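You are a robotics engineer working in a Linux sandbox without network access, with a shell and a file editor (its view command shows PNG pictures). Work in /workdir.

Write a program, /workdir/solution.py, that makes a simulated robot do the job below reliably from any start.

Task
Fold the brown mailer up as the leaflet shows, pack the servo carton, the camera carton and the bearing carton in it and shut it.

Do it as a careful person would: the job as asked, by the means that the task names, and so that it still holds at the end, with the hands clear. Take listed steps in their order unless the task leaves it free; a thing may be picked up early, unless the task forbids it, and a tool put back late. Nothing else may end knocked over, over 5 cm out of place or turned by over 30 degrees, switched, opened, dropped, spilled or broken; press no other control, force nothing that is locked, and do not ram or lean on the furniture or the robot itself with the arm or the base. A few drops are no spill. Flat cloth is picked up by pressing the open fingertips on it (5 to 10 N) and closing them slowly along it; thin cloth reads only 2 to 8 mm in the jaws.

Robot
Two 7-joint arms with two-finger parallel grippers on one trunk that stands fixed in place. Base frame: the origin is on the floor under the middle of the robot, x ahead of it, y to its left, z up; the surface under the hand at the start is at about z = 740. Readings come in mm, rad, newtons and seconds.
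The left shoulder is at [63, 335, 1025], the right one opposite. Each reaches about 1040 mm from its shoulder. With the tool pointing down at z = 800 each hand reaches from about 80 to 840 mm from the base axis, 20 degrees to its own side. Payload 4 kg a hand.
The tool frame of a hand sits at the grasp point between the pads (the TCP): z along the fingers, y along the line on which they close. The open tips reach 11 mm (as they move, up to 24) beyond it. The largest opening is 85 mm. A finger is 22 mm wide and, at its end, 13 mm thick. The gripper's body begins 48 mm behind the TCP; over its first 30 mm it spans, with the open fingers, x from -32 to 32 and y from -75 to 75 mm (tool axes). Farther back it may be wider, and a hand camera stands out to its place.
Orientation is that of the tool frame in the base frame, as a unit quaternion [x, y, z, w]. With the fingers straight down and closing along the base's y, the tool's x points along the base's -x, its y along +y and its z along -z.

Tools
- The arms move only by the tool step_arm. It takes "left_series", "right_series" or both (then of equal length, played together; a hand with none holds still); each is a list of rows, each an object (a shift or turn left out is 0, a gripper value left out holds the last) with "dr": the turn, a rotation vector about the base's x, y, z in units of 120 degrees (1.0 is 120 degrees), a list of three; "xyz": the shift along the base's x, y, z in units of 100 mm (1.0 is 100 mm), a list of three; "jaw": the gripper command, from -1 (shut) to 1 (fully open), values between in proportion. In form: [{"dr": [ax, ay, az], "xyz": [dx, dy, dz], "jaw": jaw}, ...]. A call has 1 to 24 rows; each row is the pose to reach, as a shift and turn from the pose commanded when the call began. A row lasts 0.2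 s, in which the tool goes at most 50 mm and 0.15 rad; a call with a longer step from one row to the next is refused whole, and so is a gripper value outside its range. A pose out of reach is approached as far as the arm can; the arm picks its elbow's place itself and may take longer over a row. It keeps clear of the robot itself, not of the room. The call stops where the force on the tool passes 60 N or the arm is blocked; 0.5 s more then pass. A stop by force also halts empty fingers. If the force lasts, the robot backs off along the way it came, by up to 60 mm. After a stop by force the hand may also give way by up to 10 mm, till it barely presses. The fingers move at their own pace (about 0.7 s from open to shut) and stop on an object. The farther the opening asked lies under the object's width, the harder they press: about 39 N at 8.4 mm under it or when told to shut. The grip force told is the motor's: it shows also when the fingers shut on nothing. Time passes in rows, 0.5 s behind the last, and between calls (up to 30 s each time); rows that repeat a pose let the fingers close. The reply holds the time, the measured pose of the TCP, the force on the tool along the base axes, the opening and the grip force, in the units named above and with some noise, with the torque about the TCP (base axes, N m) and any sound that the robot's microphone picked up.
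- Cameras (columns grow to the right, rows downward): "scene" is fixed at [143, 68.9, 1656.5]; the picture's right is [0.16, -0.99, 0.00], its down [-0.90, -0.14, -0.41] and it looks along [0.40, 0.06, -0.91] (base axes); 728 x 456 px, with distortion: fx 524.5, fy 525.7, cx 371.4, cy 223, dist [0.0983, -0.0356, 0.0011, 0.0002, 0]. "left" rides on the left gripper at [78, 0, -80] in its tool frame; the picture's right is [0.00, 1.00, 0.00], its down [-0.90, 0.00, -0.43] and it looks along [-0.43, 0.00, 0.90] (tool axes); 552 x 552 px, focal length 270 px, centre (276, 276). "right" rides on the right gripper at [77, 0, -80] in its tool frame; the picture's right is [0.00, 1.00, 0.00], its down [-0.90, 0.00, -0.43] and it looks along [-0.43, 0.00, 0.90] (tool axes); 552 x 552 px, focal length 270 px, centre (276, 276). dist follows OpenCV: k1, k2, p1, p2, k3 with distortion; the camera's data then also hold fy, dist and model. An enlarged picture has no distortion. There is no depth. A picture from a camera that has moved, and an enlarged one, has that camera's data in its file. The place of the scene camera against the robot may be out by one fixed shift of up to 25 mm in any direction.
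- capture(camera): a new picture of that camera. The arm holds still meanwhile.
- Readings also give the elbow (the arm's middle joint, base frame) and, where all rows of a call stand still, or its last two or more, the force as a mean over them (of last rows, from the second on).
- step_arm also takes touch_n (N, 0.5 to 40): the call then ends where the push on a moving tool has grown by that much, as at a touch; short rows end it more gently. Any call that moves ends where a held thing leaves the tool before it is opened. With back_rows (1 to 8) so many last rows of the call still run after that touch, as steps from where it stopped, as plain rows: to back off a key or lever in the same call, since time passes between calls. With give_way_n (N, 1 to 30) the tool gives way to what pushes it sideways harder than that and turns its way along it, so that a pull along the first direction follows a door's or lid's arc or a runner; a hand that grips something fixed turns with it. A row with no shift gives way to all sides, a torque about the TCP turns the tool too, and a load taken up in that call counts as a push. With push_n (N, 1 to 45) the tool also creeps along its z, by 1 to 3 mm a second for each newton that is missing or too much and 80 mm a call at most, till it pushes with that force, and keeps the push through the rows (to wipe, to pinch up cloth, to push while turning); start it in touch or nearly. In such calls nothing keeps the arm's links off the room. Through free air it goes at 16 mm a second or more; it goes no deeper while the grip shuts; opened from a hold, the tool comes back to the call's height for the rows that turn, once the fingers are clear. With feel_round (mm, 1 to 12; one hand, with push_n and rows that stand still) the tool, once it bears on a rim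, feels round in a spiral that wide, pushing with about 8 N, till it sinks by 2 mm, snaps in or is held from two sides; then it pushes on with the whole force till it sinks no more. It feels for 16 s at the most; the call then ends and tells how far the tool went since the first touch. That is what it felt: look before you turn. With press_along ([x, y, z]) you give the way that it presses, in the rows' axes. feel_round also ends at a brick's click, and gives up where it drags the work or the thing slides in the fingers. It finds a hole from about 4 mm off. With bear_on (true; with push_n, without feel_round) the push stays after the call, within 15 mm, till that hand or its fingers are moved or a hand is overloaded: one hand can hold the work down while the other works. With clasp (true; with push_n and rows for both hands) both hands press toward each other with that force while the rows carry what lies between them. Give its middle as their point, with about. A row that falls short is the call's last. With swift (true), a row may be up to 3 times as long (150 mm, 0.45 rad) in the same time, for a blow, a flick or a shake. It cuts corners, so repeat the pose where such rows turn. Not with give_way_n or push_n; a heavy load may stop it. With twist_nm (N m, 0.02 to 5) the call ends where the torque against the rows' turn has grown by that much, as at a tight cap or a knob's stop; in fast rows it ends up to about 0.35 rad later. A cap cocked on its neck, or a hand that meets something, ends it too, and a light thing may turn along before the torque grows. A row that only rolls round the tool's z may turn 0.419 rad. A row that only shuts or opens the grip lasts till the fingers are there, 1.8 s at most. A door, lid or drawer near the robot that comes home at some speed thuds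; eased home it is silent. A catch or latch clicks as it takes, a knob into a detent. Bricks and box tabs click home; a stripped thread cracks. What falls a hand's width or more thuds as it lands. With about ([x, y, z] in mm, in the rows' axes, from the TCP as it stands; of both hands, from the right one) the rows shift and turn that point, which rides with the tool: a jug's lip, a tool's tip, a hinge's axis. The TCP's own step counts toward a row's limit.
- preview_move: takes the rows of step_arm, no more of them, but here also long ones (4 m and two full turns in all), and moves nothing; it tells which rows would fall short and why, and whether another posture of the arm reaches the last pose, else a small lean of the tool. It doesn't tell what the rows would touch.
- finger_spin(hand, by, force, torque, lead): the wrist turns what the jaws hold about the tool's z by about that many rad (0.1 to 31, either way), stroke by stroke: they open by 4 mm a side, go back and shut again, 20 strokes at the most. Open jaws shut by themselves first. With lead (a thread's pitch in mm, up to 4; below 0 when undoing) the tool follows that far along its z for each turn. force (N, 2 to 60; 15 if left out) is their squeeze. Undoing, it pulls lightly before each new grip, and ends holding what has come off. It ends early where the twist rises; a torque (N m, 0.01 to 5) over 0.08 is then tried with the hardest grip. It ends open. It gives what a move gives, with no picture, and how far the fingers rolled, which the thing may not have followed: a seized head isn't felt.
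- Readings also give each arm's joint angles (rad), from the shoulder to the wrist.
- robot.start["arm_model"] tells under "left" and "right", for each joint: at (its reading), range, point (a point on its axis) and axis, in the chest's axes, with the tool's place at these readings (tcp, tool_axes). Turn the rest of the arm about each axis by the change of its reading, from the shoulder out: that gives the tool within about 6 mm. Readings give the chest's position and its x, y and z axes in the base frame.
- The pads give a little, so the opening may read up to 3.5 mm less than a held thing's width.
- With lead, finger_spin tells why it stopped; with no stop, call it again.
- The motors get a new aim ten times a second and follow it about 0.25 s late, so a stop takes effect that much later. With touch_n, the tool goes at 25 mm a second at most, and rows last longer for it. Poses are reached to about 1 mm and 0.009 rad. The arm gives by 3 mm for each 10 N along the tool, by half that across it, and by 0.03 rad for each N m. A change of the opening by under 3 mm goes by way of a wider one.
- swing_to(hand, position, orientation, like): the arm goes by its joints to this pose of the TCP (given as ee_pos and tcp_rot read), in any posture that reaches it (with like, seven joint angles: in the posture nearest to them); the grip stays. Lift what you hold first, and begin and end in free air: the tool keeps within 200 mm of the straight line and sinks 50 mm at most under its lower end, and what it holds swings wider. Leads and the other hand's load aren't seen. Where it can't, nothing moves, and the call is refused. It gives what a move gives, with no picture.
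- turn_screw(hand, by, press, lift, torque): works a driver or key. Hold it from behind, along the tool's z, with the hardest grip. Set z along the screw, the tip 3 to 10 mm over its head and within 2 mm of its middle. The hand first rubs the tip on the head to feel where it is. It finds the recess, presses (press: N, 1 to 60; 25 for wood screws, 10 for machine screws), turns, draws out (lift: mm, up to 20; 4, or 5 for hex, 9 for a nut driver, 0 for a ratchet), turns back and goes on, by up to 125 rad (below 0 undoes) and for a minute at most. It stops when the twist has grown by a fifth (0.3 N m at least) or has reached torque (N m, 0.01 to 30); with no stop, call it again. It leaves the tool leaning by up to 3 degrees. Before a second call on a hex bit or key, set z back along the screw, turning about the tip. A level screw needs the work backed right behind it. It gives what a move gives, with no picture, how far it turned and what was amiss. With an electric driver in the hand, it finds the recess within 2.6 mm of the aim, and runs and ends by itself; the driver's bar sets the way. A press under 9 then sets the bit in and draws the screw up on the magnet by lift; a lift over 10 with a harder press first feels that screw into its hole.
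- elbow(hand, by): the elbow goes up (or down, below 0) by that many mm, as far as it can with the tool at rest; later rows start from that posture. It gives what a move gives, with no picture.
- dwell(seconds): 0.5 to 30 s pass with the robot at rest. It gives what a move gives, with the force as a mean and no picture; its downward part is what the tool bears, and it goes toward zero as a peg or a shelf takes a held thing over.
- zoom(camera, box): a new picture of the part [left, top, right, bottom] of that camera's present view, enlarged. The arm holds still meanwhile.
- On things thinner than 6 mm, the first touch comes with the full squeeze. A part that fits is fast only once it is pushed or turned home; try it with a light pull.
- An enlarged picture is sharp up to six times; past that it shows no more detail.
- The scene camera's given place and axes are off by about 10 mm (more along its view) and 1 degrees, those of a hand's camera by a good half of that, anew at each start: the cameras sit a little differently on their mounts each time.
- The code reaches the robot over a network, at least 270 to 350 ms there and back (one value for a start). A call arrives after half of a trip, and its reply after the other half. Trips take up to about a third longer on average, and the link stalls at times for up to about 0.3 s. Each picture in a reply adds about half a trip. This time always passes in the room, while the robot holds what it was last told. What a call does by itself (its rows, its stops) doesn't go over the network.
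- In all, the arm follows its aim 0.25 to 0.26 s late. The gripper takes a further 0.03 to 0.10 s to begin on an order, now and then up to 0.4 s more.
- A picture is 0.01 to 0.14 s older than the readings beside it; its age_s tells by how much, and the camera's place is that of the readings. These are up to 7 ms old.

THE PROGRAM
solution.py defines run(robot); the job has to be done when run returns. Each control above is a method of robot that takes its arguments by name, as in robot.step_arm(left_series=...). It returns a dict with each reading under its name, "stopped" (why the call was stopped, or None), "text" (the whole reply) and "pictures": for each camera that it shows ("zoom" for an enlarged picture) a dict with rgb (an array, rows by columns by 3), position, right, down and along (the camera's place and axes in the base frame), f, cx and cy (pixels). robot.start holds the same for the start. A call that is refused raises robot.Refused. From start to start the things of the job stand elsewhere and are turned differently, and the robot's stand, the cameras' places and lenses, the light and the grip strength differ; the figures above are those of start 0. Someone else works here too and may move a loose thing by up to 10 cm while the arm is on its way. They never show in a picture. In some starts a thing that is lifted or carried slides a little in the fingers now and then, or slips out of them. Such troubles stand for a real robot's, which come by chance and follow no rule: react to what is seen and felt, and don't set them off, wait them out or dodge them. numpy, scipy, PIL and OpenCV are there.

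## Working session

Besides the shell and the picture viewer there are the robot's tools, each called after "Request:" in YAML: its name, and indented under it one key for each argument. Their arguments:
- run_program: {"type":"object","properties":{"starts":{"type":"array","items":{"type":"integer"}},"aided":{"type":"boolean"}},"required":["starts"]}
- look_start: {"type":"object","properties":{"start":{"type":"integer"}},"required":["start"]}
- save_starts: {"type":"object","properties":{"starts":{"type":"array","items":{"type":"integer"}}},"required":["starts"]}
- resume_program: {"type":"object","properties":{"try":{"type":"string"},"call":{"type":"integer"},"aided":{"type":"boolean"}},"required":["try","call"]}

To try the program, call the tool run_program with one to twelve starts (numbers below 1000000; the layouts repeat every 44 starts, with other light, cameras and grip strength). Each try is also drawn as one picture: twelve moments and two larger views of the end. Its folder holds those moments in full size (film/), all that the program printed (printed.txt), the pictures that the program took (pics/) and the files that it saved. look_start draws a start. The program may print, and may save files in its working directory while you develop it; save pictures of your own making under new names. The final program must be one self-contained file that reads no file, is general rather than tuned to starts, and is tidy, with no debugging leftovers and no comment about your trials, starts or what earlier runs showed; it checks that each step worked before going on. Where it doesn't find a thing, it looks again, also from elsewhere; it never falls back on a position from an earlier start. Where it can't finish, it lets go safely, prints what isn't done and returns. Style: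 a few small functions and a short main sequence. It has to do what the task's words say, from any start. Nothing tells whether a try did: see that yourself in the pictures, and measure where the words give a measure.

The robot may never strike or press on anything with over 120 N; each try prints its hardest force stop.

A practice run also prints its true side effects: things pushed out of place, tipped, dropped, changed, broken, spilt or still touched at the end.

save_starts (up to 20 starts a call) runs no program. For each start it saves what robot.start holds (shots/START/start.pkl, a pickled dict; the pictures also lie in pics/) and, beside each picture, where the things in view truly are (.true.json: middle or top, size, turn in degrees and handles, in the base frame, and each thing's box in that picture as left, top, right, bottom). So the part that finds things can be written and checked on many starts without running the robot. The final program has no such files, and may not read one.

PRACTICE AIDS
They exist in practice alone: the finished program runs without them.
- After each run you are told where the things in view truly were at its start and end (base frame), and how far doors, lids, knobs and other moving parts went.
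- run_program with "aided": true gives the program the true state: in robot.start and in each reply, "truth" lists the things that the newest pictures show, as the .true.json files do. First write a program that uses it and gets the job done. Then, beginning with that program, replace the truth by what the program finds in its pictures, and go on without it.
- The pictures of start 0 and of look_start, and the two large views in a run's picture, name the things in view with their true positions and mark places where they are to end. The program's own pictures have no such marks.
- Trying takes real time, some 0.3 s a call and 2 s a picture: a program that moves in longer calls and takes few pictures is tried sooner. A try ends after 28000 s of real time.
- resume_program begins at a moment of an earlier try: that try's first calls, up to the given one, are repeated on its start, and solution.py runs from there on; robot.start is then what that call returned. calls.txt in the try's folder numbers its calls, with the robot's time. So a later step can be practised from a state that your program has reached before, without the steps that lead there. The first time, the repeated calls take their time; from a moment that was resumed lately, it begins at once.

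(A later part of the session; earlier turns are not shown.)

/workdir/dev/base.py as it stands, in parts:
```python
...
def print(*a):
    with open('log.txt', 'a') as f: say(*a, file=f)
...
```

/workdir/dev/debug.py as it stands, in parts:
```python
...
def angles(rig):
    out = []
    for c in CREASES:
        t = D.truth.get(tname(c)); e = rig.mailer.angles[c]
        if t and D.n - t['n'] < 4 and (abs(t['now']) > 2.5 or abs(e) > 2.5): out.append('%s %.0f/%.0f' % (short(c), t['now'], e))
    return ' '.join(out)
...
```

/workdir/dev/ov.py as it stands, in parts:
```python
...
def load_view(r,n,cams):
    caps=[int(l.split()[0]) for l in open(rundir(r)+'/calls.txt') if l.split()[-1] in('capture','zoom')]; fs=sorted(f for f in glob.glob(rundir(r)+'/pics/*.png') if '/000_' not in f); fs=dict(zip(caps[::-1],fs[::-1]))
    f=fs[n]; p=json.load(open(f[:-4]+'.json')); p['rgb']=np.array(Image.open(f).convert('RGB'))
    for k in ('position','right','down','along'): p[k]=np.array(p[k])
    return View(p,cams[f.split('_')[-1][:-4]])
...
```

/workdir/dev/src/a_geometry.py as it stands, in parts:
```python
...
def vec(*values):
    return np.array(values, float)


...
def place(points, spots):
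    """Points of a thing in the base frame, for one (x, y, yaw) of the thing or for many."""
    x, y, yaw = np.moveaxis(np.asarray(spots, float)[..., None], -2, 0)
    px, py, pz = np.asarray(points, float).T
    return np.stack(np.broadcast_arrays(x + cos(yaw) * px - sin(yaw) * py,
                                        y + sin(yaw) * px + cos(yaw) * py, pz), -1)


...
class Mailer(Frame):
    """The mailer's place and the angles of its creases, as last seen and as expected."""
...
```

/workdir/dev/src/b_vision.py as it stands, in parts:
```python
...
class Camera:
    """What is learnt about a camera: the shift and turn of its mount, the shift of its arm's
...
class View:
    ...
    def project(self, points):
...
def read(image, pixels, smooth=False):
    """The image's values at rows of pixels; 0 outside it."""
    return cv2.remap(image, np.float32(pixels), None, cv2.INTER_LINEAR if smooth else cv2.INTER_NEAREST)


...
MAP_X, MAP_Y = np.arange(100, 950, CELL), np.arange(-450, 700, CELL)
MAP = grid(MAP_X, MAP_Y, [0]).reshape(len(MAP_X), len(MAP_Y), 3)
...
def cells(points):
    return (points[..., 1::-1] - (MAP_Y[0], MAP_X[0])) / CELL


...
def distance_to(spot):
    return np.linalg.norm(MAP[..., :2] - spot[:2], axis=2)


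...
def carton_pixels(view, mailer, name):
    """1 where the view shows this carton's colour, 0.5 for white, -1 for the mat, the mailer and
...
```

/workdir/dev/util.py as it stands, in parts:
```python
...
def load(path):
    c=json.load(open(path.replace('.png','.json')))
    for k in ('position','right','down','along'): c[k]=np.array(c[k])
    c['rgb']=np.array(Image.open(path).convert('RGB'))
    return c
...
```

```bash
cd /workdir && ls; ls dev; ls runs | tail -30; grep -h "places" runs/068*/log.txt | cut -c1-60; cat dev/sim.py | head -80
```

```text
__pycache__
dev
pics
runs
shots
solution.py
start0
J
L
base.py
blank.png
col.py
debug.py
e1.py
e2.py
e3.py
e4.py
e5.py
e6.py
e7.py
e8.py
e9.py
ed.py
k1.py
k2.py
k3.py
k4.py
k5.py
k6.py
k7.py
k8.py
k9.py
kin.py
lay.py
layouts.pk
leaf.png
lg
lib0.py
lib1.py
mk
o1.py
o10.py
o11.py
o12.py
o2.py
o3.py
o4.py
o5.py
o6.py
o7.py
o8.py
o9.py
outl.py
ov.py
p
pp.py
rect.png
rect.py
s.png
sheet.py
sheet0.png
sheet1.png
sheet2.png
sheet3.png
sim.pk
sim.py
src
src_054
src_057
src_058
src_060
src_067
steps.py
steps_050.py
summ.py
t_survey.py
tr.py
util.py
v1.py
v2.py
v3.py
v4.py
v5.py
v6.py
v7.py
v8.py
x_back.py
x_drop.py
x_lock.py
x_short.py
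x_shut.py
x_swing.py
067_start36
067_start37
067_start38
067_start43
067_start54
067_start69
068_start0
068_start10
068_start13
068_start14
068_start15
068_start25
068_start29
068_start38
068_start4
068_start54
068_start66
068_start69
069_start1
069_start11
069_start12
069_start13
069_start15
069_start16
069_start17
069_start2
069_start3
069_start5
069_start7
069_start9
#30 places [435. 190.  15.] [490. 195.   8.] [-0.5 -7.3 -2.1
#29 places [395. 190.  30.] [490. 195.   8.] [ 0.7 -3.5 -6.4
#29 places [405. 140.  30.] [465. 145.  12.] [  2.3  -5.8 -1
#29 places [410. 190.  25.] [490. 195.   8.] [ 1.7 -3.2  8.4
#29 places [445. 150.   5.] [470. 155.  12.] [ -0.6   5.3 -1
#29 places [390. 140.  40.] [465. 145.  12.] [ 0.7 -2.3 -5.1
#29 places [430. 140.   5.] [465. 145.  12.] [-0.4  4.9  0.9
#29 places [430. 140.   5.] [465. 145.  12.] [-3.5  0.3 -4.7
#29 places [400. 150.  40.] [470. 150.  12.] [ -3.2  -1.4 -1
#30 places [395. 190.  30.] [490. 195.   8.] [-0.9  3.   6.2
#29 places [430. 140.   5.] [465. 145.  12.] [-4.2 -0.6 11. 
#30 places [390. 140.  40.] [465. 145.  12.] [  2.4  -4.6 -1
"""Kinematic dry run of the program on all layouts: joint margins and arm-to-arm distance per step."""
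import sys,glob,os,pickle,json,multiprocessing as mp
os.environ['OMP_NUM_THREADS']='1'; os.environ['OPENBLAS_NUM_THREADS']='1'
sys.path.insert(0,'/workdir/dev'); os.chdir('/workdir')
import kin
exec(''.join(open(f).read() for f in sorted(glob.glob('dev/src/*.py'))))
cv2.setNumThreads(1)
ARMS={n:kin.Arm(n) for n in SIDE}
def spheres(name,q):
    x,T,P,A=ARMS[name].fk(q); z=T[:,2]; out=[]
    for a,b,r,n in ((P[1],P[3],65,8),(P[3],P[5],58,7),(P[5],x-z*167,50,4),(x-z*167,x-z*75,42,3)):
        out+=[np.r_[a+(b-a)*u,r] for u in np.linspace(0,1,n)]
    out+=[np.r_[x+T@v,r] for v,r in (((75,0,-90),25),((0,0,-25),20),((0,0,10),13))]
    return np.array(out)
def apart(ql,qr):
    a,b=spheres('left',ql),spheres('right',qr); d=np.linalg.norm(a[:,None,:3]-b[None,:,:3],axis=2)-a[:,None,3]-b[None,:,3]
    return d[:22,:22].min(),d.min()
def solve(arm,x,T,like):
    best=None
    for d7 in (0,):
        q=np.array(like,float); q[6]=np.clip(q[6]+d7,-3,3); q=arm.line(q,x,T,n=8); q=(q+np.pi)%(2*np.pi)-np.pi
        for _ in range(8):
            J=arm.jac(q)[2]; N=np.eye(7)-np.linalg.pinv(J)@J; q=arm.step(q+.5*N@(like-q),x,T,it=2)
        c=np.linalg.norm(q-like)+10*(abs(q)>arm.rng[:,1]).any()+np.linalg.norm(arm.fk(q)[0]-x)
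        if best is None or c<best[0]: best=c,q
    return best[1]
class Fake:
    class Refused(Exception): pass
    def __init__(s,start):
        s.q={n:np.array(start[n+'_joint angles']) for n in SIDE}; s.gap={n:85 for n in SIDE}; s.rec={}; s.key='start'; s.t=0; s.trace=[]
        s.start=dict(start)|s.reply()
    def reply(s):
        r={'stopped':None,'text':'click','clock':s.t}
        for n in SIDE:
            x,T,P,_=ARMS[n].fk(s.q[n]); r|={n+'_ee_pos':list(x),n+'_tcp_rot':list(Rotation.from_matrix(T).as_quat()),n+'_wrist_force':[0,0,0],n+'_opening':s.gap[n]+(10 if getattr(s,'rig',None) and getattr(s.rig,n).taken_at is not None else 0),n+'_joint angles':list(s.q[n]),n+'_elbow':list(P[3])}
        return r
    def note(s,n,short):
        q=np.degrees(s.q[n]); m=np.minimum(q-np.degrees(ARMS[n].rng[:,0]),np.degrees(ARMS[n].rng[:,1])-q); P=ARMS[n].fk(s.q[n])[2]
        vals={'j%d'%(i+1):m[i] for i in range(7)}|{'sing':q[5],'elbow':P[3][2]-740,'short':-short}
        vals['arms'],vals['hands']=apart(s.q['left'],s.q['right'])
        r=s.rec.setdefault(s.key,{})
        for k,v in vals.items():
            k=k if k in('arms','hands') else n[0].upper()+k; r[k]=min(r.get(k,1e9),v)
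        s.trace.append((s.key,n,q.round().astype(int),round(vals['arms'])))
    def step_arm(s,left_series=None,right_series=None,**o):
        for n,series in (('left',left_series),('right',right_series)):
            if not series: continue
            arm=ARMS[n]; x0,T0,_,_=arm.fk(s.q[n])
            for row in series:
                x=x0+100*np.array(row.get('xyz',(0,0,0))); T=kin.rod(np.radians(120)*np.array(row.get('dr',(0,0,0))))@T0; q=s.q[n]
                for sub in (1,):
                    q=arm.line(q,x,T,n=1 if abs(q[5])>.6 else 3,it=2)
                    over=np.maximum(q-(arm.rng[:,1]-.35),0)+np.minimum(q-(arm.rng[:,0]+.35),0); over[3]=0
                    if over.any():
                        J=arm.jac(q)[2]; q=arm.step(q-.5*(np.eye(7)-np.linalg.pinv(J)@J)@over,x,T,it=2)
                s.q[n]=q; s.note(n,np.linalg.norm(arm.fk(q)[0]-x)); s.t+=.2
                if 'jaw' in row: s.gap[n]=(row['jaw']+1)*42.5
        s.t+=.9; return s.reply()
    def swing_to(s,hand,position,orientation,like=None):
        q=solve(ARMS[hand],np.array(position),Rotation.from_quat(orientation).as_matrix(),np.array(like)); q0=s.q[hand]
        dev=max(np.linalg.norm(ARMS[hand].fk(q0+u*(q-q0))[0]-(ARMS[hand].fk(q0)[0]*(1-u)+u*np.array(position))) for u in np.linspace(0,1,7))
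        r=s.rec.setdefault(s.key,{}); r['swing']=min(r.get('swing',0),-dev); r['like']=min(r.get('like',0),-np.degrees(abs(q-like).max())); s.trace.append((s.key,hand,'SWING',round(dev),np.degrees(q0).round(),np.degrees(q).round(),np.round(position)))
        s.q[hand]=q; s.note(hand,0); s.t+=3; return s.reply()
    def elbow(s,hand,by):
        arm=ARMS[hand]; q=s.q[hand]; x,T,P,_=arm.fk(q); z=P[3][2]+by
        for _ in range(30):
            e=z-arm.fk(q)[2][3][2]
            if abs(e)<3: break
            n=np.linalg.svd(arm.jac(q)[2])[2][-1]; g=(arm.fk(q+1e-3*n)[2][3][2]-arm.fk(q)[2][3][2])/1e-3
            q=arm.step(q+n*np.clip(e/g,-.1,.1),x,T,it=2)
        s.q[hand]=q; s.note(hand,0); s.trace.append((s.key,hand,'ELBOW',round(by),np.degrees(q).round())); s.t+=2; return s.reply()
    def dwell(s,seconds): s.t+=seconds; return s.reply()
def layouts():
    if not os.path.exists('dev/layouts.pk'):
        from v1 import start
        out=[]
        for n in range(44):
            s,T=start(n); M=T['brown mailer']; cams={k:Camera() for k in s['pictures']}
            views=[View(p,cams[k]) for k,p in s['pictures'].items()]
            m=Mailer(*M['centre'][:2],wrap(M['yaw']+90)); fit(views,m,list(cams.values()),(24,20,14,14,8,8,4,3,3)); learn_casts(views,m)
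```

```bash
cd /workdir && python3 - <<'E'
import json,glob
for s in (0,5,11,13):
    fs=glob.glob(f'shots/{s}/pics/*scene*.true.json')
    if fs:
        t=json.load(open(fs[0]))
        t=t if isinstance(t,list) else t.get('things',t)
        print(s,[ (x['name'],x.get('centre') or x.get('top'),x.get('size'),x.get('yaw')) for x in t if 'mailer ' not in x['name']])
E
```

```text
0 [('brown mailer', [421.0, 215.0, 741.0], [174.0, 102.0, 2.0], -74.0), ('servo carton', [624.0, -18.0, 750.0], [56.0, 42.0, 21.0], 59.0), ('camera carton', [632.0, -144.0, 748.0], [46.0, 46.0, 16.0], -15.0), ('bearing carton', [488.0, -90.0, 748.0], [50.0, 36.0, 16.0], -54.0), ('pin cap', [460.0, 518.0, 752.0], [15.0, 15.0, 12.0], 90.0), ('gear cover', [588.0, 528.0, 756.0], [48.0, 56.0, 4.0], -90.0)]
5 [('brown mailer', [410.0, 283.0, 741.0], [174.0, 102.0, 2.0], -107.0), ('servo carton', [442.0, -26.0, 750.0], [56.0, 42.0, 21.0], -147.0), ('camera carton', [710.0, -7.0, 748.0], [46.0, 46.0, 16.0], 25.0), ('bearing carton', [563.0, 28.0, 748.0], [50.0, 36.0, 16.0], -55.0), ('gear cover', [538.0, 578.0, 756.0], [48.0, 56.0, 4.0], -90.0)]
11 [('brown mailer', [430.0, 94.0, 741.0], [174.0, 102.0, 2.0], 93.0), ('servo carton', [550.0, -186.0, 750.0], [56.0, 42.0, 21.0], 18.0), ('camera carton', [359.0, -189.0, 748.0], [46.0, 46.0, 16.0], -173.0), ('bearing carton', [459.0, -183.0, 748.0], [50.0, 36.0, 16.0], -26.0), ('blue lead', [471.0, -415.0, 742.0], None, None), ('blue plug', [578.0, -385.0, 745.0], [17.0, 10.0, 45.0], -90.0), ('blue plug', [578.0, -445.0, 745.0], [17.0, 10.0, 45.0], -90.0), ('red plug', [579.0, -524.0, 746.0], [12.0, 12.0, 46.0], -90.0)]
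13 [('brown mailer', [377.0, 102.0, 741.0], [174.0, 102.0, 2.0], -96.0), ('servo carton', [315.0, -152.0, 750.0], [56.0, 42.0, 21.0], -42.0), ('camera carton', [420.0, -191.0, 748.0], [46.0, 46.0, 16.0], 140.0), ('bearing carton', [536.0, -194.0, 748.0], [50.0, 36.0, 16.0], 143.0), ('leaflet', [793.0, 161.0, 873.0], [420.0, 193.0, 265.0], -85.0)]
```

```bash
cd /workdir && python3 - <<'E'
import pickle,zlib,glob,numpy as np
exec(''.join(open(f).read() for f in sorted(glob.glob('dev/src/*.py'))))
for d in sorted(glob.glob('runs/06[89]_*')):
    try: n,s=pickle.loads(zlib.decompress(open(d+'/state16.pk','rb').read()))
    except Exception as e: print(d,e); continue
    sup=s['table']['support']; spot=s['m'][0]
    pts=[(-110,-220),(-110,-150),(-110,-80),(-110,0),(-90,0),(-20,-220),(-20,-150),(-20,150)]
    v=read(sup,cells(place([(x,y,0) for x,y in pts],spot[None])),True)[0]
    mat=s['table']['mat']; fr=MAP_X[(mat.sum(1)>30).argmax()]
    print(d[5:],spot.round(),'front',fr,v.round())
E
W=220 dev/lg 06 'not in the fingers|fallen' 2>/dev/null | grep -v 069 | head -30; cat dev/lg
```

```text
068_start0 [494. 195.   8.] front 295 [117. 115. 106.  95. 115. 134. 203. 154.]
068_start10 [496. 194.   5.] front 195 [120. 189. 204. 197. 217. 128. 180. 154.]
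068_start13 [466. 143.  13.] front 245 [164. 140. 121. 108. 128. 181. 224. 110.]
068_start14 [494. 195.   9.] front 245 [ 66. 136. 157. 140. 160.  80. 149. 204.]
068_start15 [472. 153.  12.] front 295 [114. 107.  92.  75.  94. 139. 195. 130.]
068_start25 [467. 142.  12.] front 195 [115. 183. 185. 169. 189. 133. 189. 160.]
068_start29 [471. 144.  10.] front 350 [ 58.  45.  33.  18.  38. 147. 134.  79.]
068_start38 [468. 143.  11.] front 295 [107.  98.  85.  70.  89. 178. 187. 108.]
068_start4 [477. 146.  12.] front 195 [ 63. 131. 196. 179. 199.  82. 150. 207.]
068_start54 [494. 192.   8.] front 195 [119. 188. 201. 190. 210. 132. 175. 157.]
068_start66 [470. 142.  11.] front 345 [ 66.  52.  38.  22.  42. 154. 140.  77.]
068_start69 [470. 137.  11.] front 195 [110. 179. 188. 172. 192. 128. 188. 164.]
069_start1 [468. 102.  11.] front 245 [163. 149. 135. 120. 140. 192. 232. 100.]
069_start11 [ 470.  142. -351.] front 295 [108.  96.  85.  72.  91. 182. 185. 108.]
069_start12 [493. 194.   8.] front 195 [120. 190. 206. 194. 214. 129. 170. 155.]
069_start13 [467. 147.  13.] front 245 [167. 142. 122. 109. 129. 189. 226. 111.]
069_start15 [474. 157.  14.] front 295 [117. 114.  97.  77.  97. 144. 202. 127.]
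069_start16 [467. 107.  12.] front 245 [166. 152. 137. 120. 139. 192. 235. 101.]
069_start17 [499. 192.   8.] front 300 [114. 115. 106.  95. 115. 127. 199. 157.]
069_start2 [469. 144.  12.] front 245 [116. 152. 138. 121. 141. 133. 204. 158.]
069_start3 [465. 145.  12.] front 245 [158. 148. 134. 118. 137. 180. 229. 113.]
069_start5 [496. 193.   7.] front 245 [ 71. 141. 156. 147. 166.  82. 152. 205.]
069_start7 [468. 146.  12.] front 250 [118. 147. 132. 115. 135. 137. 205. 157.]
069_start9 [474. 157.  13.] front 195 [118. 187. 195. 177. 197. 138. 174. 151.]
== 060_start15
== 060_start22
== 060_start24
#55 FAILED the servo carton is not in the fingers [217 210 279] F[0 0 0] [-289  -59   53] F[0 0 1] [ -77.   51. -110.  102.   48.   98.  145.] [ -9.  68. -89. 125.  81.  77.  87.]
== 060_start29
== 060_start42
== 060_start43
== 061_start43
== 062_start22
== 063_start29
== 064_start29
== 065_start5
== 065_start6
#426 FAILED the bearing carton is not in the fingers [-16 221 142] F[0 0 0] [ -20 -220   46] F[-1  0 -1] [-66.  59. -91. 105.  53.  76. 136.] [  2.  61. -68.  99.  78.  65.  93.]
== 065_start8
== 065_start10
== 065_start14
== 065_start15
== 065_start25
== 065_start29
== 065_start37
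== 065_start38
== 065_start43
== 065_start66
#41 FAILED the servo carton is not in the fingers [-320   61  279] F[0 1 0] [ 219 -281   53] F[0 0 0] [ -77.   51. -110.  102.   48.   98.  145.] [-20.  66. -81. 112.  78.  72.  99.]
== 066_start0
== 066_start10
== 066_start13
== 066_start14
== 066_start15
#!/bin/bash
# lg RUNPREFIX [regex]
for d in $(ls -d /workdir/runs/$1* | sort -V); do echo "== $(basename $d)"; cut -c1-${W:-190} $d/log.txt | grep -E "${2:-.}"; done; date +%H:%M
```

View /workdir/start0/pics/000_scene.png

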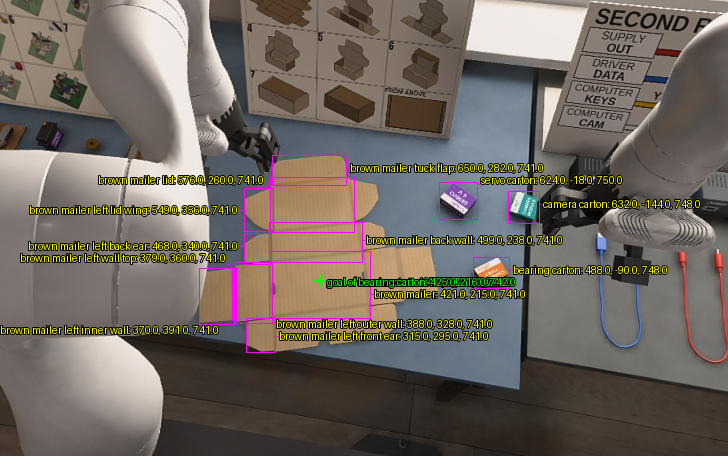

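```bash
cd /workdir && W=170 dev/lg 069 'FAILED|STOP|DROP' | grep -A14 -E 'start(12|15|16)$' | cut -c1-170; grep -h "carton servo" runs/068*/log.txt | grep "'in'" | awk -F"'in'," '{print $2}' | grep -E "\[ *-?[0-9]\.[0-9]? +-?[0-9]" | head -14
```

```text
== 069_start12
#91 STOP stopped in row 3 (left hand): the force on the tool passed its limit at 60 N (the readings are from  [ 34 -29   4] F[0 3 4] [-119  -30   -1] F[ 0 -1  3]
#96 FAILED the front crease stands at 4 degrees [ 30 -27   2] F[-5  8 34] [-143  -28   32] F[-1 -1 -1] [-19.  71. -73. 111.  72.  50. -83.] [ 25.  61. -69. 105.  65.  65.
#427 DROP camera 140
#432 FAILED the camera carton is not in the fingers [-20 220 140] F[0 0 0] [-13 -11  85] F[0 0 0] [-67.  58. -91. 107.  53.  74. 135.] [ 31.  67. -67.  65.  73.  78.  97.
#463 FAILED the mailer has been moved [ 14 106 141] F[0 1 0] [ 109 -106   85] F[0 0 0] [-67.  59. -91. 107.  52.  75. 135.] [ 31.  66. -65.  66.  72.  78.  98.]
#487 FAILED the mailer has been moved [-88  72 281] F[1 0 0] [   0 -147  100] F[-1  0 -1] [ -79.   48. -107.  101.   45.   94.  149.] [ 47.  69. -71.  59.  75.  92.  64.]
#569 DROP bearing 95
#574 FAILED the bearing carton is not in the fingers [-18 215 140] F[0 0 0] [-15  14  86] F[0 0 0] [-66.  59. -90. 106.  53.  76. 136.] [ 35.  71. -71.  59.  78.  83.  97
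#594 FAILED the bearing carton is not in the fingers [-19 221 140] F[ 0  0 -1] [ -15 -116   46] F[ 1 -1  0] [-67.  60. -91. 106.  53.  76. 136.] [ 15.  72. -78.  86.  85.
#642 FAILED the mailer has been moved [ 12 184 141] F[0 0 0] [ 13 -23  83] F[0 0 0] [-67.  60. -91. 106.  53.  76. 137.] [ 34.  73. -76.  58.  82.  86.  97.]
#712 DROP servo 140
#717 FAILED the servo carton is not in the fingers [-19 219 139] F[1 0 0] [-14   5  86] F[1 0 0] [-67.  60. -91. 107.  53.  76. 135.] [ 33.  69. -68.  61.  74.  81.  98.]
#737 FAILED the servo carton is not in the fingers [-20 221 140] F[ 0 -1  0] [ -19 -141   37] F[0 0 1] [-67.  60. -92. 107.  54.  76. 135.] [ 13.  67. -70.  90.  81.  72.
#781 FAILED the mailer has been moved [-12 -66 139] F[0 1 0] [-45 148  83] F[0 0 0] [-68.  60. -92. 107.  54.  76. 134.] [ 32.  73. -77.  62.  83.  85.  95.]
--
== 069_start15
#378 DROP camera 110
#383 FAILED the camera carton is not in the fingers [-19 218 140] F[0 1 0] [-14 -10  86] F[0 0 0] [-67.  57. -95. 117.  53.  70. 119.] [ 25.  64. -68.  78.  73.  74.  97.
#414 FAILED the mailer has been moved [-33  92 140] F[ 0 -1  0] [103 -94  86] F[-1  1 -1] [-67.  57. -96. 117.  54.  72. 118.] [ 25.  63. -68.  79.  73.  74.  97.]
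#438 FAILED the mailer has been moved [-135   71  280] F[0 0 0] [  30 -145  100] F[1 1 0] [ -77.   52. -111.  102.   49.   99.  144.] [ 43.  68. -73.  67.  74.  92.  54.]
#464 FAILED the right hand falls short of its aim [ -57 -212  280] F[0 0 0] [ 15  -2 142] F[-2  0  9] [ -77.   53. -112.  102.   49.   99.  144.] [ 56.  76. -65.   5.  57
== 069_start16
#374 DROP camera 140
#379 FAILED the camera carton is not in the fingers [-18 220 139] F[ 0 -1  0] [-14 -13  84] F[ 0  0 -1] [-60.  56. -95. 118.  54.  69. 112.] [ 17.  66. -77.  88.  80.  79
#407 FAILED the mailer has been moved [  7 135 141] F[0 0 1] [125 -62  83] F[0 0 0] [-60.  58. -97. 118.  54.  71. 111.] [ 19.  61. -70.  87.  74.  73.  92.]
#433 FAILED the mailer has been moved [-176 -212  281] F[0 0 0] [ 180 -182  100] F[0 0 0] [ -75.   55. -114.  102.   50.  102.  142.] [ 34.  64. -78.  90.  73.  89.  43.]
#444 FAILED the right hand falls short of its aim [-176 -213  280] F[0 0 0] [ 57 -80 135] F[0 0 0] [ -75.   55. -114.  102.   50.  102.  142.] [ 56.  76. -57.   3.  60. 1
== 069_start17
#562 FAILED the lid crease stands at 47 degrees [-15  92  60] F[-3  2 29] [110 -99 151] F[ 0  0 -1] [ -50.   61.  -74.  111.   54.   51. -143.] [  2.  71. -72.  52.  37. 
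21:33
```

```bash
cd /workdir && sed -n 80,140p dev/sim.py; cat dev/ed.py dev/L dev/J
```

```text
            m=Mailer(*M['centre'][:2],wrap(M['yaw']+90)); fit(views,m,list(cams.values()),(24,20,14,14,8,8,4,3,3)); learn_casts(views,m)
            out.append(dict(start={k:v for k,v in s.items() if k!='pictures'},spot=m.spot,mat=mat_seen(views,m),cart={nm:(*T[nm+' carton']['centre'][:2],T[nm+' carton']['yaw']) for nm in CARTONS}))
        pickle.dump(out,open('dev/layouts.pk','wb'))
    return pickle.load(open('dev/layouts.pk','rb'))
Rig.view=lambda s,c:None
def look(rig,views,*a): pass
def confirm(hand,crease,usual,*a,**k): hand.rig.mailer.angles[crease]=usual
def seek_carton(*a): pass
def find_carton(views,m,name,w):
    k=getattr(m,"k",0); m.k=k+1
    return Frame(*m.at(*[(16,-10),(16,-48),(-10,14),(-10,52),(4,5)][min(k,4)],0)[:3])
def survey(rig):
    for hand in rig.hands: hand.swing(home(hand))
    for hand in rig.hands: views_around(hand)
    rig.mailer=Mailer(*rig.L['spot']); rig.table=Table(*rig.L['mat']); rig.cartons={k:Frame(*v) for k,v in rig.L['cart'].items()}
Hand.is_free=lambda s:True
if os.path.exists('dev/sim_patch.py'): exec(open('dev/sim_patch.py').read())
def dry(n,first=0,last=99):
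    L=LAY[n]; robot=Fake(L['start']); rig=Rig(robot); rig.L=L; robot.rig=rig
    for k,(step,*args) in enumerate(list_steps(rig)[:last]):
        robot.key='%d %s'%(k,step.__name__[:11])
        if 0<k<first:
            if k==6: rig.mailer.spot=rig.table.sides_place
            continue
        try: step(*args)
        except Failed as e: robot.rec.setdefault(robot.key,{})['FAIL']=-1; robot.why=str(e)
    return robot.rec,robot.t,rig.table.sides_place,robot.trace
LIM={'j1':15,'j2':15,'j3':15,'j4':4,'j5':15,'j6':12,'j7':15,'sing':20,'elbow':200,'short':-2,'arms':8,'hands':0,'swing':-25,'like':-10,'FAIL':0}
LAY=layouts()
if __name__=='__main__':
    a=(sys.argv[1] if len(sys.argv)>1 else '0:99').split(':'); ns=[int(v) for v in sys.argv[2:]] or range(44)
    with mp.Pool() as p: res=p.starmap(dry,[(n,int(a[0]),int(a[1])) for n in ns])
    pickle.dump(dict(zip(ns,res)),open('dev/sim.pk','wb'))
    for key in res[0][0]:
        if key.startswith('0 ') and int(a[0]): continue
        out=[]
        for k in sorted({k for r in res for k in r[0].get(key,{})}):
            bad=sorted((round(r[0][key][k]),n) for n,r in zip(ns,res) if r[0].get(key,{}).get(k,1e9)<LIM[k.lstrip('LR') if k!='FAIL' else k])
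            if bad: out.append('%s(%d) %s'%(k,len(bad),' '.join('%d@%d'%b for b in bad[:3])))
        print(key,'|',' | '.join(out))
    print('time',np.mean([r[1] for r in res]).round())
def sub(f,a,b,n=1):
    p='/workdir/dev/src/'+f; s=open(p).read(); assert s.count(a)>=1,(f,a); open(p,'w').write(s.replace(a,b) if n==0 else s.replace(a,b,n))
def cut(f,a,b,new):
    p='/workdir/dev/src/'+f; s=open(p).read(); i=s.index(a); j=s.index(b,i) if b else len(s); open(p,'w').write(s[:i]+new+s[j:])
#!/bin/bash
# L RUN_start FROMSTEP [regex to drop]
awk -v p="STEP $2 " 'index($0,p){f=1} f' /workdir/runs/$1/log.txt | grep -vE "${3:-  fit|held-stop}" | sed -E 's/\[ *-?[0-9]+\.( +-?[0-9]+\.){6} *\]//g; s/ +/ /g; s/\[ /[/g; s/\(.in., array\(//; s/ t=.*//' | cut -c1-${W:-150}
#!/bin/bash
awk -F'#' -v a=$2 -v b=$3 '{split($2,x," "); if (x[1]>=a && x[1]<=b) print}' /workdir/runs/$1/joints.txt | if [ -z "$4" ]; then sed -E 's/\[ *-?[0-9]+( +-?[0-9]+){6} *\] e-?[0-9]+//g'; else cat; fi | sed -E 's/ +/ /g; s/\[ /[/g; s/step_ \| //' | cut -c1-190
```

```bash
cd /workdir && awk -F'#' '{split($2,x," "); if (x[1]>=408 && x[1]<=470) print}' runs/069_start15/log.txt | sed -E 's/ +/ /g' | cut -c1-130; dev/J 069_start15 420 440; echo; dev/J 069_start12 82 96
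```

```text
#412 fit 1 m 0.01 d 6.4 [468.8 156.3 14.6] err [ 71.8 -109.7 35.6] 
#414 fit 3 m 1.05 d 0.2 [397. 268.1 -20.9] err [0. 2.1 0.1] 
#414 FAILED the mailer has been moved [-33 92 140] F[ 0 -1 0] [103 -94 86] F[-1 1 -1] [-67. 57. -96. 117. 54. 72. 118.] [ 25. 63. 
#436 fit 1 m 0.03 d 5.2 [388.2 264.3 -24.9] err [-31.8 -59.7 19.1] old
#438 fit 3 m 1.07 d 0.2 [419.1 325.2 -43.6] err [-0.9 1.2 0.4] old
#438 FAILED the mailer has been moved [-135 71 280] F[0 0 0] [ 30 -145 100] F[1 1 0] [ -77. 52. -111. 102. 49. 99. 144.] [ 43. 68.
#449 fit 1 m 1.11 d 0.2 [417.5 324.3 -43.8] err [-2.5 0.3 0.2] old
#456 fit 1 m 0.01 d 6.5 [ 439.9 235.1 -119.5] err [ 17.9 -63.9 -53.5] 
#458 fit 3 m 0.61 d 0.2 [ 402.4 252.9 -156.2] err [-19.6 -46.1 -90.2] 
#464 FAILED the right hand falls short of its aim [ -57 -212 280] F[0 0 0] [ 15 -2 142] F[-2 0 9] [ -77. 53. -112. 102. 49. 99. 14
#420 | swing | [-98 180 280] F[0 0 0] | [103 -95 100] F[0 1 0] 
#421 | [-98 179 280] F[0 -1 0] | [188 -214 100] F[0 0 -1] 
#422 | [-98 179 280] F[0 0 0] | [186 -213 40] F[0 0 0] 
#423 | [-98 179 280] F[0 1 0] | [188 -215 17] F[0 1 0] 
#424 | [-98 179 280] F[1 0 0] | [186 -214 6] F[-1 -1 0] 
#425 | [-98 179 280] F[0 0 0] | [187 -215 6] F[0 0 0] 
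#426 | [-98 179 280] F[0 0 -1] | [188 -214 36] F[1 0 0] 
#427 | [-98 179 280] F[0 0 0] | [187 -214 36] F[0 0 0] 
#428 | [-98 179 280] F[-1 0 0] | [194 -225 85] F[0 1 -1] 
#429 | [-98 179 280] F[0 0 0] | [194 -225 245] F[0 -1 0] 
#430 | swing | [-98 179 280] F[0 0 0] | [194 -225 245] F[0 0 0] 
#431 | [-98 179 280] F[-2 1 0] | [106 -354 279] F[0 -1 1] 
#432 | [-97 179 280] F[0 0 0] | [107 -354 279] F[1 0 0] 
#433 | [-97 179 280] F[0 0 0] | [106 -353 280] F[0 -1 0] 
#434 | [-97 179 280] F[0 0 1] | [-28 -84 101] F[-1 0 0] 
#435 | swing | [-97 179 280] F[0 0 0] | [-28 -84 100] F[1 1 0] 
#439 | [-135 71 280] F[0 0 0] | [30 -145 100] F[0 0 0] 
#440 | [-135 71 280] F[0 0 0] | [30 -145 100] F[0 0 0] 

#82 | [31 -28 14] F[0 0 0] | [-20 -194 280] F[0 -1 0] 
#83 | [31 -28 6] F[0 0 0] | [-20 -194 280] F[1 0 0] 
#84 | [32 -28 2] F[-4 6 25] | [-20 -194 281] F[0 0 0] 
#85 | [32 -28 2] F[-6 6 33] | [-130 -32 88] F[-1 0 -1] 
#87 | [31 -28 2] F[-6 7 32] | [-130 -29 6] F[0 1 -1] 
#88 | [31 -29 2] F[-4 7 32] | [-131 -30 -1] F[0 0 3] 
#89 | [31 -29 2] F[-4 6 32] | [-122 -29 -1] F[-7 -2 6] 
#90 | [32 -29 2] F[-4 6 33] | [-122 -29 -1] F[-15 -2 7] 
#91 | [34 -29 4] F[0 3 4] | [-119 -30 -1] F[0 -1 3] 
#92 | [34 -28 2] F[-4 8 28] | [-121 -30 0] F[0 0 0] 
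#93 | [34 -28 2] F[-4 8 35] | [-88 -29 49] F[0 0 -1] 
#94 | [34 -28 2] F[-5 8 34] | [-138 -30 32] F[-1 -1 -1] 
```

```bash
cd /workdir && for d in runs/05[0-9]* runs/06[0-8]*; do [ -f $d/log.txt ] && awk -v d=$(basename $d) '/ STEP /{s=$3" "$4} /FAILED/{sub(/\[.*/,""); print d, "|", s, "|", $0}' $d/log.txt; done | cut -c1-130 | tail -70; grep -h "carton servo" runs/068*/log.txt | grep -E "array\(\[ *-?[0-9]{1,2}\.[0-9]? *, +-?[0-9]\.[0-9]? *," | sed -E 's/ +/ /g' | cut -c1-150 | head -14
```

```text
059_start29 | 14 lock_side | #485 FAILED the left outer crease stands at 12 degrees 
059_start35 | 19 slide_aside | #428 FAILED the mailer has been moved 
059_start35 | 22 fold_tuck | #543 FAILED the tuck crease stands at 21 degrees 
059_start43 | 5 raise_back | #196 FAILED the back crease stands at -0 degrees 
059_start43 | 24 shut | #609 FAILED the mailer has been moved 
059_start43 | 24 shut | #622 FAILED the mailer has been moved 
059_start43 | 24 shut | #634 FAILED the mailer has been moved 
059_start43 | 24 shut | #646 FAILED the mailer has been moved 
060_start15 | 2 raise_front | #101 FAILED the front crease stands at 56 degrees 
060_start15 | 4 move_on | #147 FAILED the mailer is not seen 
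060_start15 | 5 raise_back | #157 FAILED the mailer is not seen 
060_start15 | 5 raise_back | #167 FAILED the mailer is not seen 
060_start15 | 5 raise_back | #177 FAILED the mailer is not seen 
060_start22 | 5 raise_back | #163 FAILED the back crease stands at 10 degrees 
060_start24 | 1 make_room | #55 FAILED the servo carton is not in the fingers 
060_start29 | 18 put_in | #405 FAILED swing_to was refused: it found no way there; nothing moved 
060_start29 | 18 put_in | #433 FAILED swing_to was refused: it found no way there; nothing moved 
060_start29 | 18 put_in | #461 FAILED swing_to was refused: it found no way there; nothing moved 
060_start29 | 18 put_in | #489 FAILED swing_to was refused: it found no way there; nothing moved 
060_start43 | 5 raise_back | #178 FAILED the tuck crease stands at 13 degrees 
060_start43 | 14 lock_side | #401 FAILED the left outer crease stands at 53 degrees 
060_start43 | 14 lock_side | #450 FAILED the left outer crease stands at 51 degrees 
060_start43 | 14 lock_side | #501 FAILED the left outer crease stands at 50 degrees 
060_start43 | 14 lock_side | #549 FAILED the left outer crease stands at 51 degrees 
061_start43 | 14 lock_side | #372 FAILED the mailer is not seen 
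065_start10 | 2 raise_front | #95 FAILED the front crease stands at 1 degrees 
065_start14 | 24 shut | #577 FAILED the lid crease stands at 52 degrees 
065_start15 | 2 raise_front | #86 FAILED the front crease stands at 0 degrees 
065_start15 | 2 raise_front | #118 FAILED the front crease stands at 0 degrees 
065_start15 | 2 raise_front | #150 FAILED the front crease stands at 0 degrees 
065_start15 | 2 raise_front | #183 FAILED the front crease stands at 0 degrees 
065_start25 | 2 raise_front | #83 FAILED the front crease stands at 0 degrees 
065_start25 | 2 raise_front | #110 FAILED the front crease stands at -0 degrees 
065_start29 | 2 raise_front | #49 FAILED the front crease stands at 0 degrees 
065_start29 | 2 raise_front | #83 FAILED the front crease stands at -0 degrees 
065_start29 | 2 raise_front | #112 FAILED the front crease stands at -0 degrees 
065_start29 | 2 raise_front | #146 FAILED the front crease stands at -0 degrees 
065_start38 | 24 shut | #545 FAILED the lid crease stands at 52 degrees 
065_start6 | 18 put_in | #426 FAILED the bearing carton is not in the fingers 
065_start66 | 1 make_room | #41 FAILED the servo carton is not in the fingers 
065_start66 | 2 raise_front | #90 FAILED the front crease stands at -0 degrees 
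065_start66 | 2 raise_front | #122 FAILED the front crease stands at 0 degrees 
065_start66 | 2 raise_front | #154 FAILED the front crease stands at -0 degrees 
065_start66 | 2 raise_front | #187 FAILED the front crease stands at 0 degrees 
066_start0 | 24 shut | #563 FAILED the lid crease stands at 51 degrees 
066_start10 | 2 raise_front | #94 FAILED the front crease stands at 0 degrees 
066_start10 | 2 raise_front | #124 FAILED the front crease stands at 0 degrees 
066_start13 | 15 lock_side | #320 FAILED the mailer has been moved 
066_start13 | 15 lock_side | #337 FAILED the mailer is not seen 
066_start13 | 15 lock_side | #350 FAILED the mailer is not seen 
066_start13 | 15 lock_side | #363 FAILED the mailer is not seen 
066_start15 | 15 lock_side | #351 FAILED the mailer has been moved 
066_start15 | 15 lock_side | #368 FAILED the mailer is not seen 
066_start15 | 15 lock_side | #381 FAILED the mailer is not seen 
066_start15 | 15 lock_side | #394 FAILED the mailer is not seen 
066_start29 | 5 raise_back | #125 FAILED the tuck crease stands at 1 degrees 
066_start31 | 1 make_room | #39 FAILED the servo carton is not in the fingers 
066_start66 | 24 shut | #564 FAILED the lid crease stands at 52 degrees 
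067_start10 | 2 raise_front | #101 FAILED the front crease stands at 0 degrees 
067_start15 | 1 make_room | #55 FAILED the servo carton is not in the fingers 
067_start38 | 2 raise_front | #84 FAILED the front crease stands at 1 degrees 
067_start54 | 2 raise_front | #100 FAILED the front crease stands at 1 degrees 
067_start54 | 2 raise_front | #132 FAILED the front crease stands at 1 degrees 
067_start69 | 2 raise_front | #102 FAILED the front crease stands at 1 degrees 
068_start13 | 20 put_in | #425 FAILED the servo carton is not in the fingers 
068_start13 | 20 put_in | #445 FAILED the right hand falls short of its aim 
068_start13 | 20 put_in | #459 FAILED the right hand falls short of its aim 
068_start13 | 20 put_in | #477 FAILED the servo carton is not in the fingers 
068_start15 | 24 shut | #555 FAILED the lid does not go down 
068_start15 | 24 shut | #604 FAILED the lid does not go down 
#461 carton servo [496. 202.5 8.2] err [ 1. -1.5 1.2] ('in', array([ 3.9, 6.5, 13. ]), 0)
#483 carton servo [498. 199. 4.5] err [-1. 1. -1.5] ('in', array([ 2.3, 2.8, 13. ]), 0)
#467 carton servo [496. 200. 8.2] err [0. 0. 0.2] ('in', array([ 3.7, 4.5, 13. ]), 0)
#457 carton servo [475. 159.5 12.8] err [-1. 1.5 -0.2] ('in', array([ 6.4, 5.7, 13. ]), 0)
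#464 carton servo [469.5 150. 11.2] err [-0.5 1. 0.2] ('in', array([ 5. , 4.1, 13. ]), 0)
#452 carton servo [473.5 150.5 11.2] err [2.5 0.5 0.2] ('in', array([ 2.9, 4.5, 13. ]), 0)
#452 carton servo [469. 148.5 11.2] err [-1. -0.5 0.2] ('in', array([ 3.7, 3.4, 13. ]), 0)
#463 carton servo [477.5 152. 11.2] err [-1.5 0. -0.8] ('in', array([ 5. , 4.1, 13. ]), 0)
#483 carton servo [495.5 200. 8.2] err [-0.5 2. -0.8] ('in', array([ 4.7, 4.3, 13. ]), 0)
#448 carton servo [471.5 149. 11.2] err [-0.5 1. 0.2] ('in', array([ 5. , 4.1, 13. ]), 0)
#463 carton servo [471. 142.5 11.2] err [ 0. -0.5 -0.8] ('in', array([ 2.8, 3.5, 13. ]), 0)
```

```bash
cd /workdir && cat dev/pp.py; grep -nE "^#4(3[5-9]|4[0-9]|5[0-5]) " runs/069_start7/log.txt | sed -E 's/ +/ /g' | cut -c1-160; ls runs/069_start7/pics | sed -n '1,4p'; ls runs/069_start7
```

```text
exec(open('dev/ov.py').read().split("if __name__")[0])
cams={k:Camera() for k in ('left','right','scene')}; ims=[]
for a in sys.argv[1:]:
    r,ns=a.split(':')
    for n in ns.split(','):
        im=np.array(load_view(r,int(n),cams).picture['rgb']).copy(); cv2.putText(im,r+' '+n,(100,20),0,.6,(255,255,0),2); ims.append(im)
sheet(ims,min(len(ims),4 if len(ims)!=6 else 3))
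im=Image.open('dev/s.png'); k=min(1,1500/im.width); im.resize((int(im.width*k),int(im.height*k)),Image.LANCZOS).save('dev/s.png')
123:#440 fit 1 m 1.23 d 0.6 [468. 148.4 12.2] err [3. 0.4 0.2] 
124:#440 carton camera [463.5 100. 12. ] err [3.5 0. 0. ] ('in', array([-14.9, -45.9, 10. ]), 0)
125:#440 STEP 18 put_in right bearing -14 14 2.5 t=883 21:13:52
126:#444 carton bearing [589. 469. 93.8] err [-64. 469. -10.2] ('in', array([ 153.1, -183.9, 8. ]), 0)
127:#446 FAILED the right hand falls short of its aim [-22 219 140] F[0 1 0] [163 6 91] F[0 0 0] [-65. 59. -97. 117. 55. 74. 118.] [ 37. 81. -69. 3. 57. 90. -12
000_left.json
000_left.png
000_right.json
000_right.png
calls.txt
film
film.png
joints.txt
log.txt
pics
printed.txt
solution.py
state01.pk
state02.pk
state03.pk
state04.pk
state05.pk
state06.pk
state07.pk
state08.pk
state09.pk
state10.pk
state11.pk
state12.pk
state13.pk
state14.pk
state15.pk
state16.pk
state17.pk
state18.pk
trace.pk
```

```bash
cd /workdir && cat dev/ov.py | head -40; cat > dev/o13.py <<'E'
exec(open('dev/ov.py').read().split("if __name__")[0])
import pickle,zlib
n,s=pickle.loads(zlib.decompress(open('runs/069_start7/state18.pk','rb').read()))
cams={k:Camera() for k in ('left','right','scene')}
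for k,(e,c) in s['cams'].items(): cams[k].error,cams[k].cast=e,c
m=Mailer(*s['m'][0],s['m'][1]); v=load_view('069_7',444,cams); name='bearing'
print(s['cartons'], m.angles['right wing'], m.angles['back'], m.angles['lid'])
img=carton_pixels(v,m,name); tops=read(img,v.project(MAP+(0,0,16)))[None]
colour,ground=(np.float32((tops==x).sum(0)) for x in (1,-1))
middle,large=(cv2.boxFilter(3*colour-.5*ground,-1,(k,k),normalize=False) for k in (15,23))
isl=(cv2.blur(colour,(7,7))-(large-middle)/304-.4)
for p in ((653,0),(589,469)):
    d=distance_to(vec(*p))<30; print(p,isl[d].max(),cv2.blur(colour,(7,7))[d].max(),((large-middle)/304)[d].min())
o=np.array(v.picture['rgb']); k=np.uint8(np.dstack([(img==1)*255,(img==.5)*255,(img==-1)*120]))
Image.fromarray(np.hstack([o,k])).save('dev/s.png')
E
python3 dev/o13.py
```

```text
import sys,time,pickle,glob,os,json,zlib
exec(''.join(open(f).read() for f in sorted(glob.glob('dev/src/[abcd]_*.py'))))
from PIL import Image
np.set_printoptions(precision=1,suppress=True,linewidth=200)
def rundir(r): return sorted(glob.glob("runs/"+r.replace("_","_start")+("" if "_" in r else "*")))[0]
def load_state(r,k):
    n,s=pickle.loads(zlib.decompress(open(rundir(r)+'/state%02d.pk'%k,'rb').read())); cams={}
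    for name,(e,c) in s['cams'].items(): cams[name]=Camera(); cams[name].error,cams[name].cast=e,c
    m=Mailer(*s['m'][0],s['m'][1]); m.expected=s["m"][2]; return n,cams,m,s
def load_view(r,n,cams):
    caps=[int(l.split()[0]) for l in open(rundir(r)+'/calls.txt') if l.split()[-1] in('capture','zoom')]; fs=sorted(f for f in glob.glob(rundir(r)+'/pics/*.png') if '/000_' not in f); fs=dict(zip(caps[::-1],fs[::-1]))
    f=fs[n]; p=json.load(open(f[:-4]+'.json')); p['rgb']=np.array(Image.open(f).convert('RGB'))
    for k in ('position','right','down','along'): p[k]=np.array(p[k])
    return View(p,cams[f.split('_')[-1][:-4]])
def draw(v,m,reach=4,dim=True):
    im=np.array(v.picture['rgb']).copy(); k=v.kind
    if dim: im[k==0]=im[k==0]//2+np.uint8([0,30,0])
    f,way,seen,noise,n=match_edges(v,m,reach); px=v.project(place(m.rim(),m.spot))
    for p in px:
        if abs(p).max()<2000: cv2.circle(im,(int(round(p[0])),int(round(p[1]))),0,(255,255,255),-1)
    for p in px[f]: cv2.circle(im,(int(round(p[0])),int(round(p[1]))),1,(255,0,0),-1)
    return im
def sheet(ims,cols=3):
    ims=[np.pad(i,((0,552-i.shape[0]),(0,0),(0,0)))[:,(i.shape[1]-552)//2:][:,:552] for i in ims]; ims+=[ims[0]*0]*(-len(ims)%cols)
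    Image.fromarray(np.vstack([np.hstack(ims[k:k+cols]) for k in range(0,len(ims),cols)])).save('dev/s.png')
if __name__=='__main__':
    r=sys.argv[1]; ims=[]
    for a in sys.argv[2:]:
        n,k=map(int,a.split(':')); _,cams,m,s=load_state(r,k); v=load_view(r,n,cams); ims.append(draw(v,m))
    sheet(ims)
{'camera': array([463.5, 100. ,  12. ]), 'bearing': array([657.,   0., 105.]), 'servo': array([ 496.5, -156.5,    6.8])} 2.1007535925144185 85.0456053706598 0.6558688056306121
(653, 0) 0.49691865 0.81632656 -0.42269737
(589, 469) 0.5587473 0.9183673 -0.1825658
```

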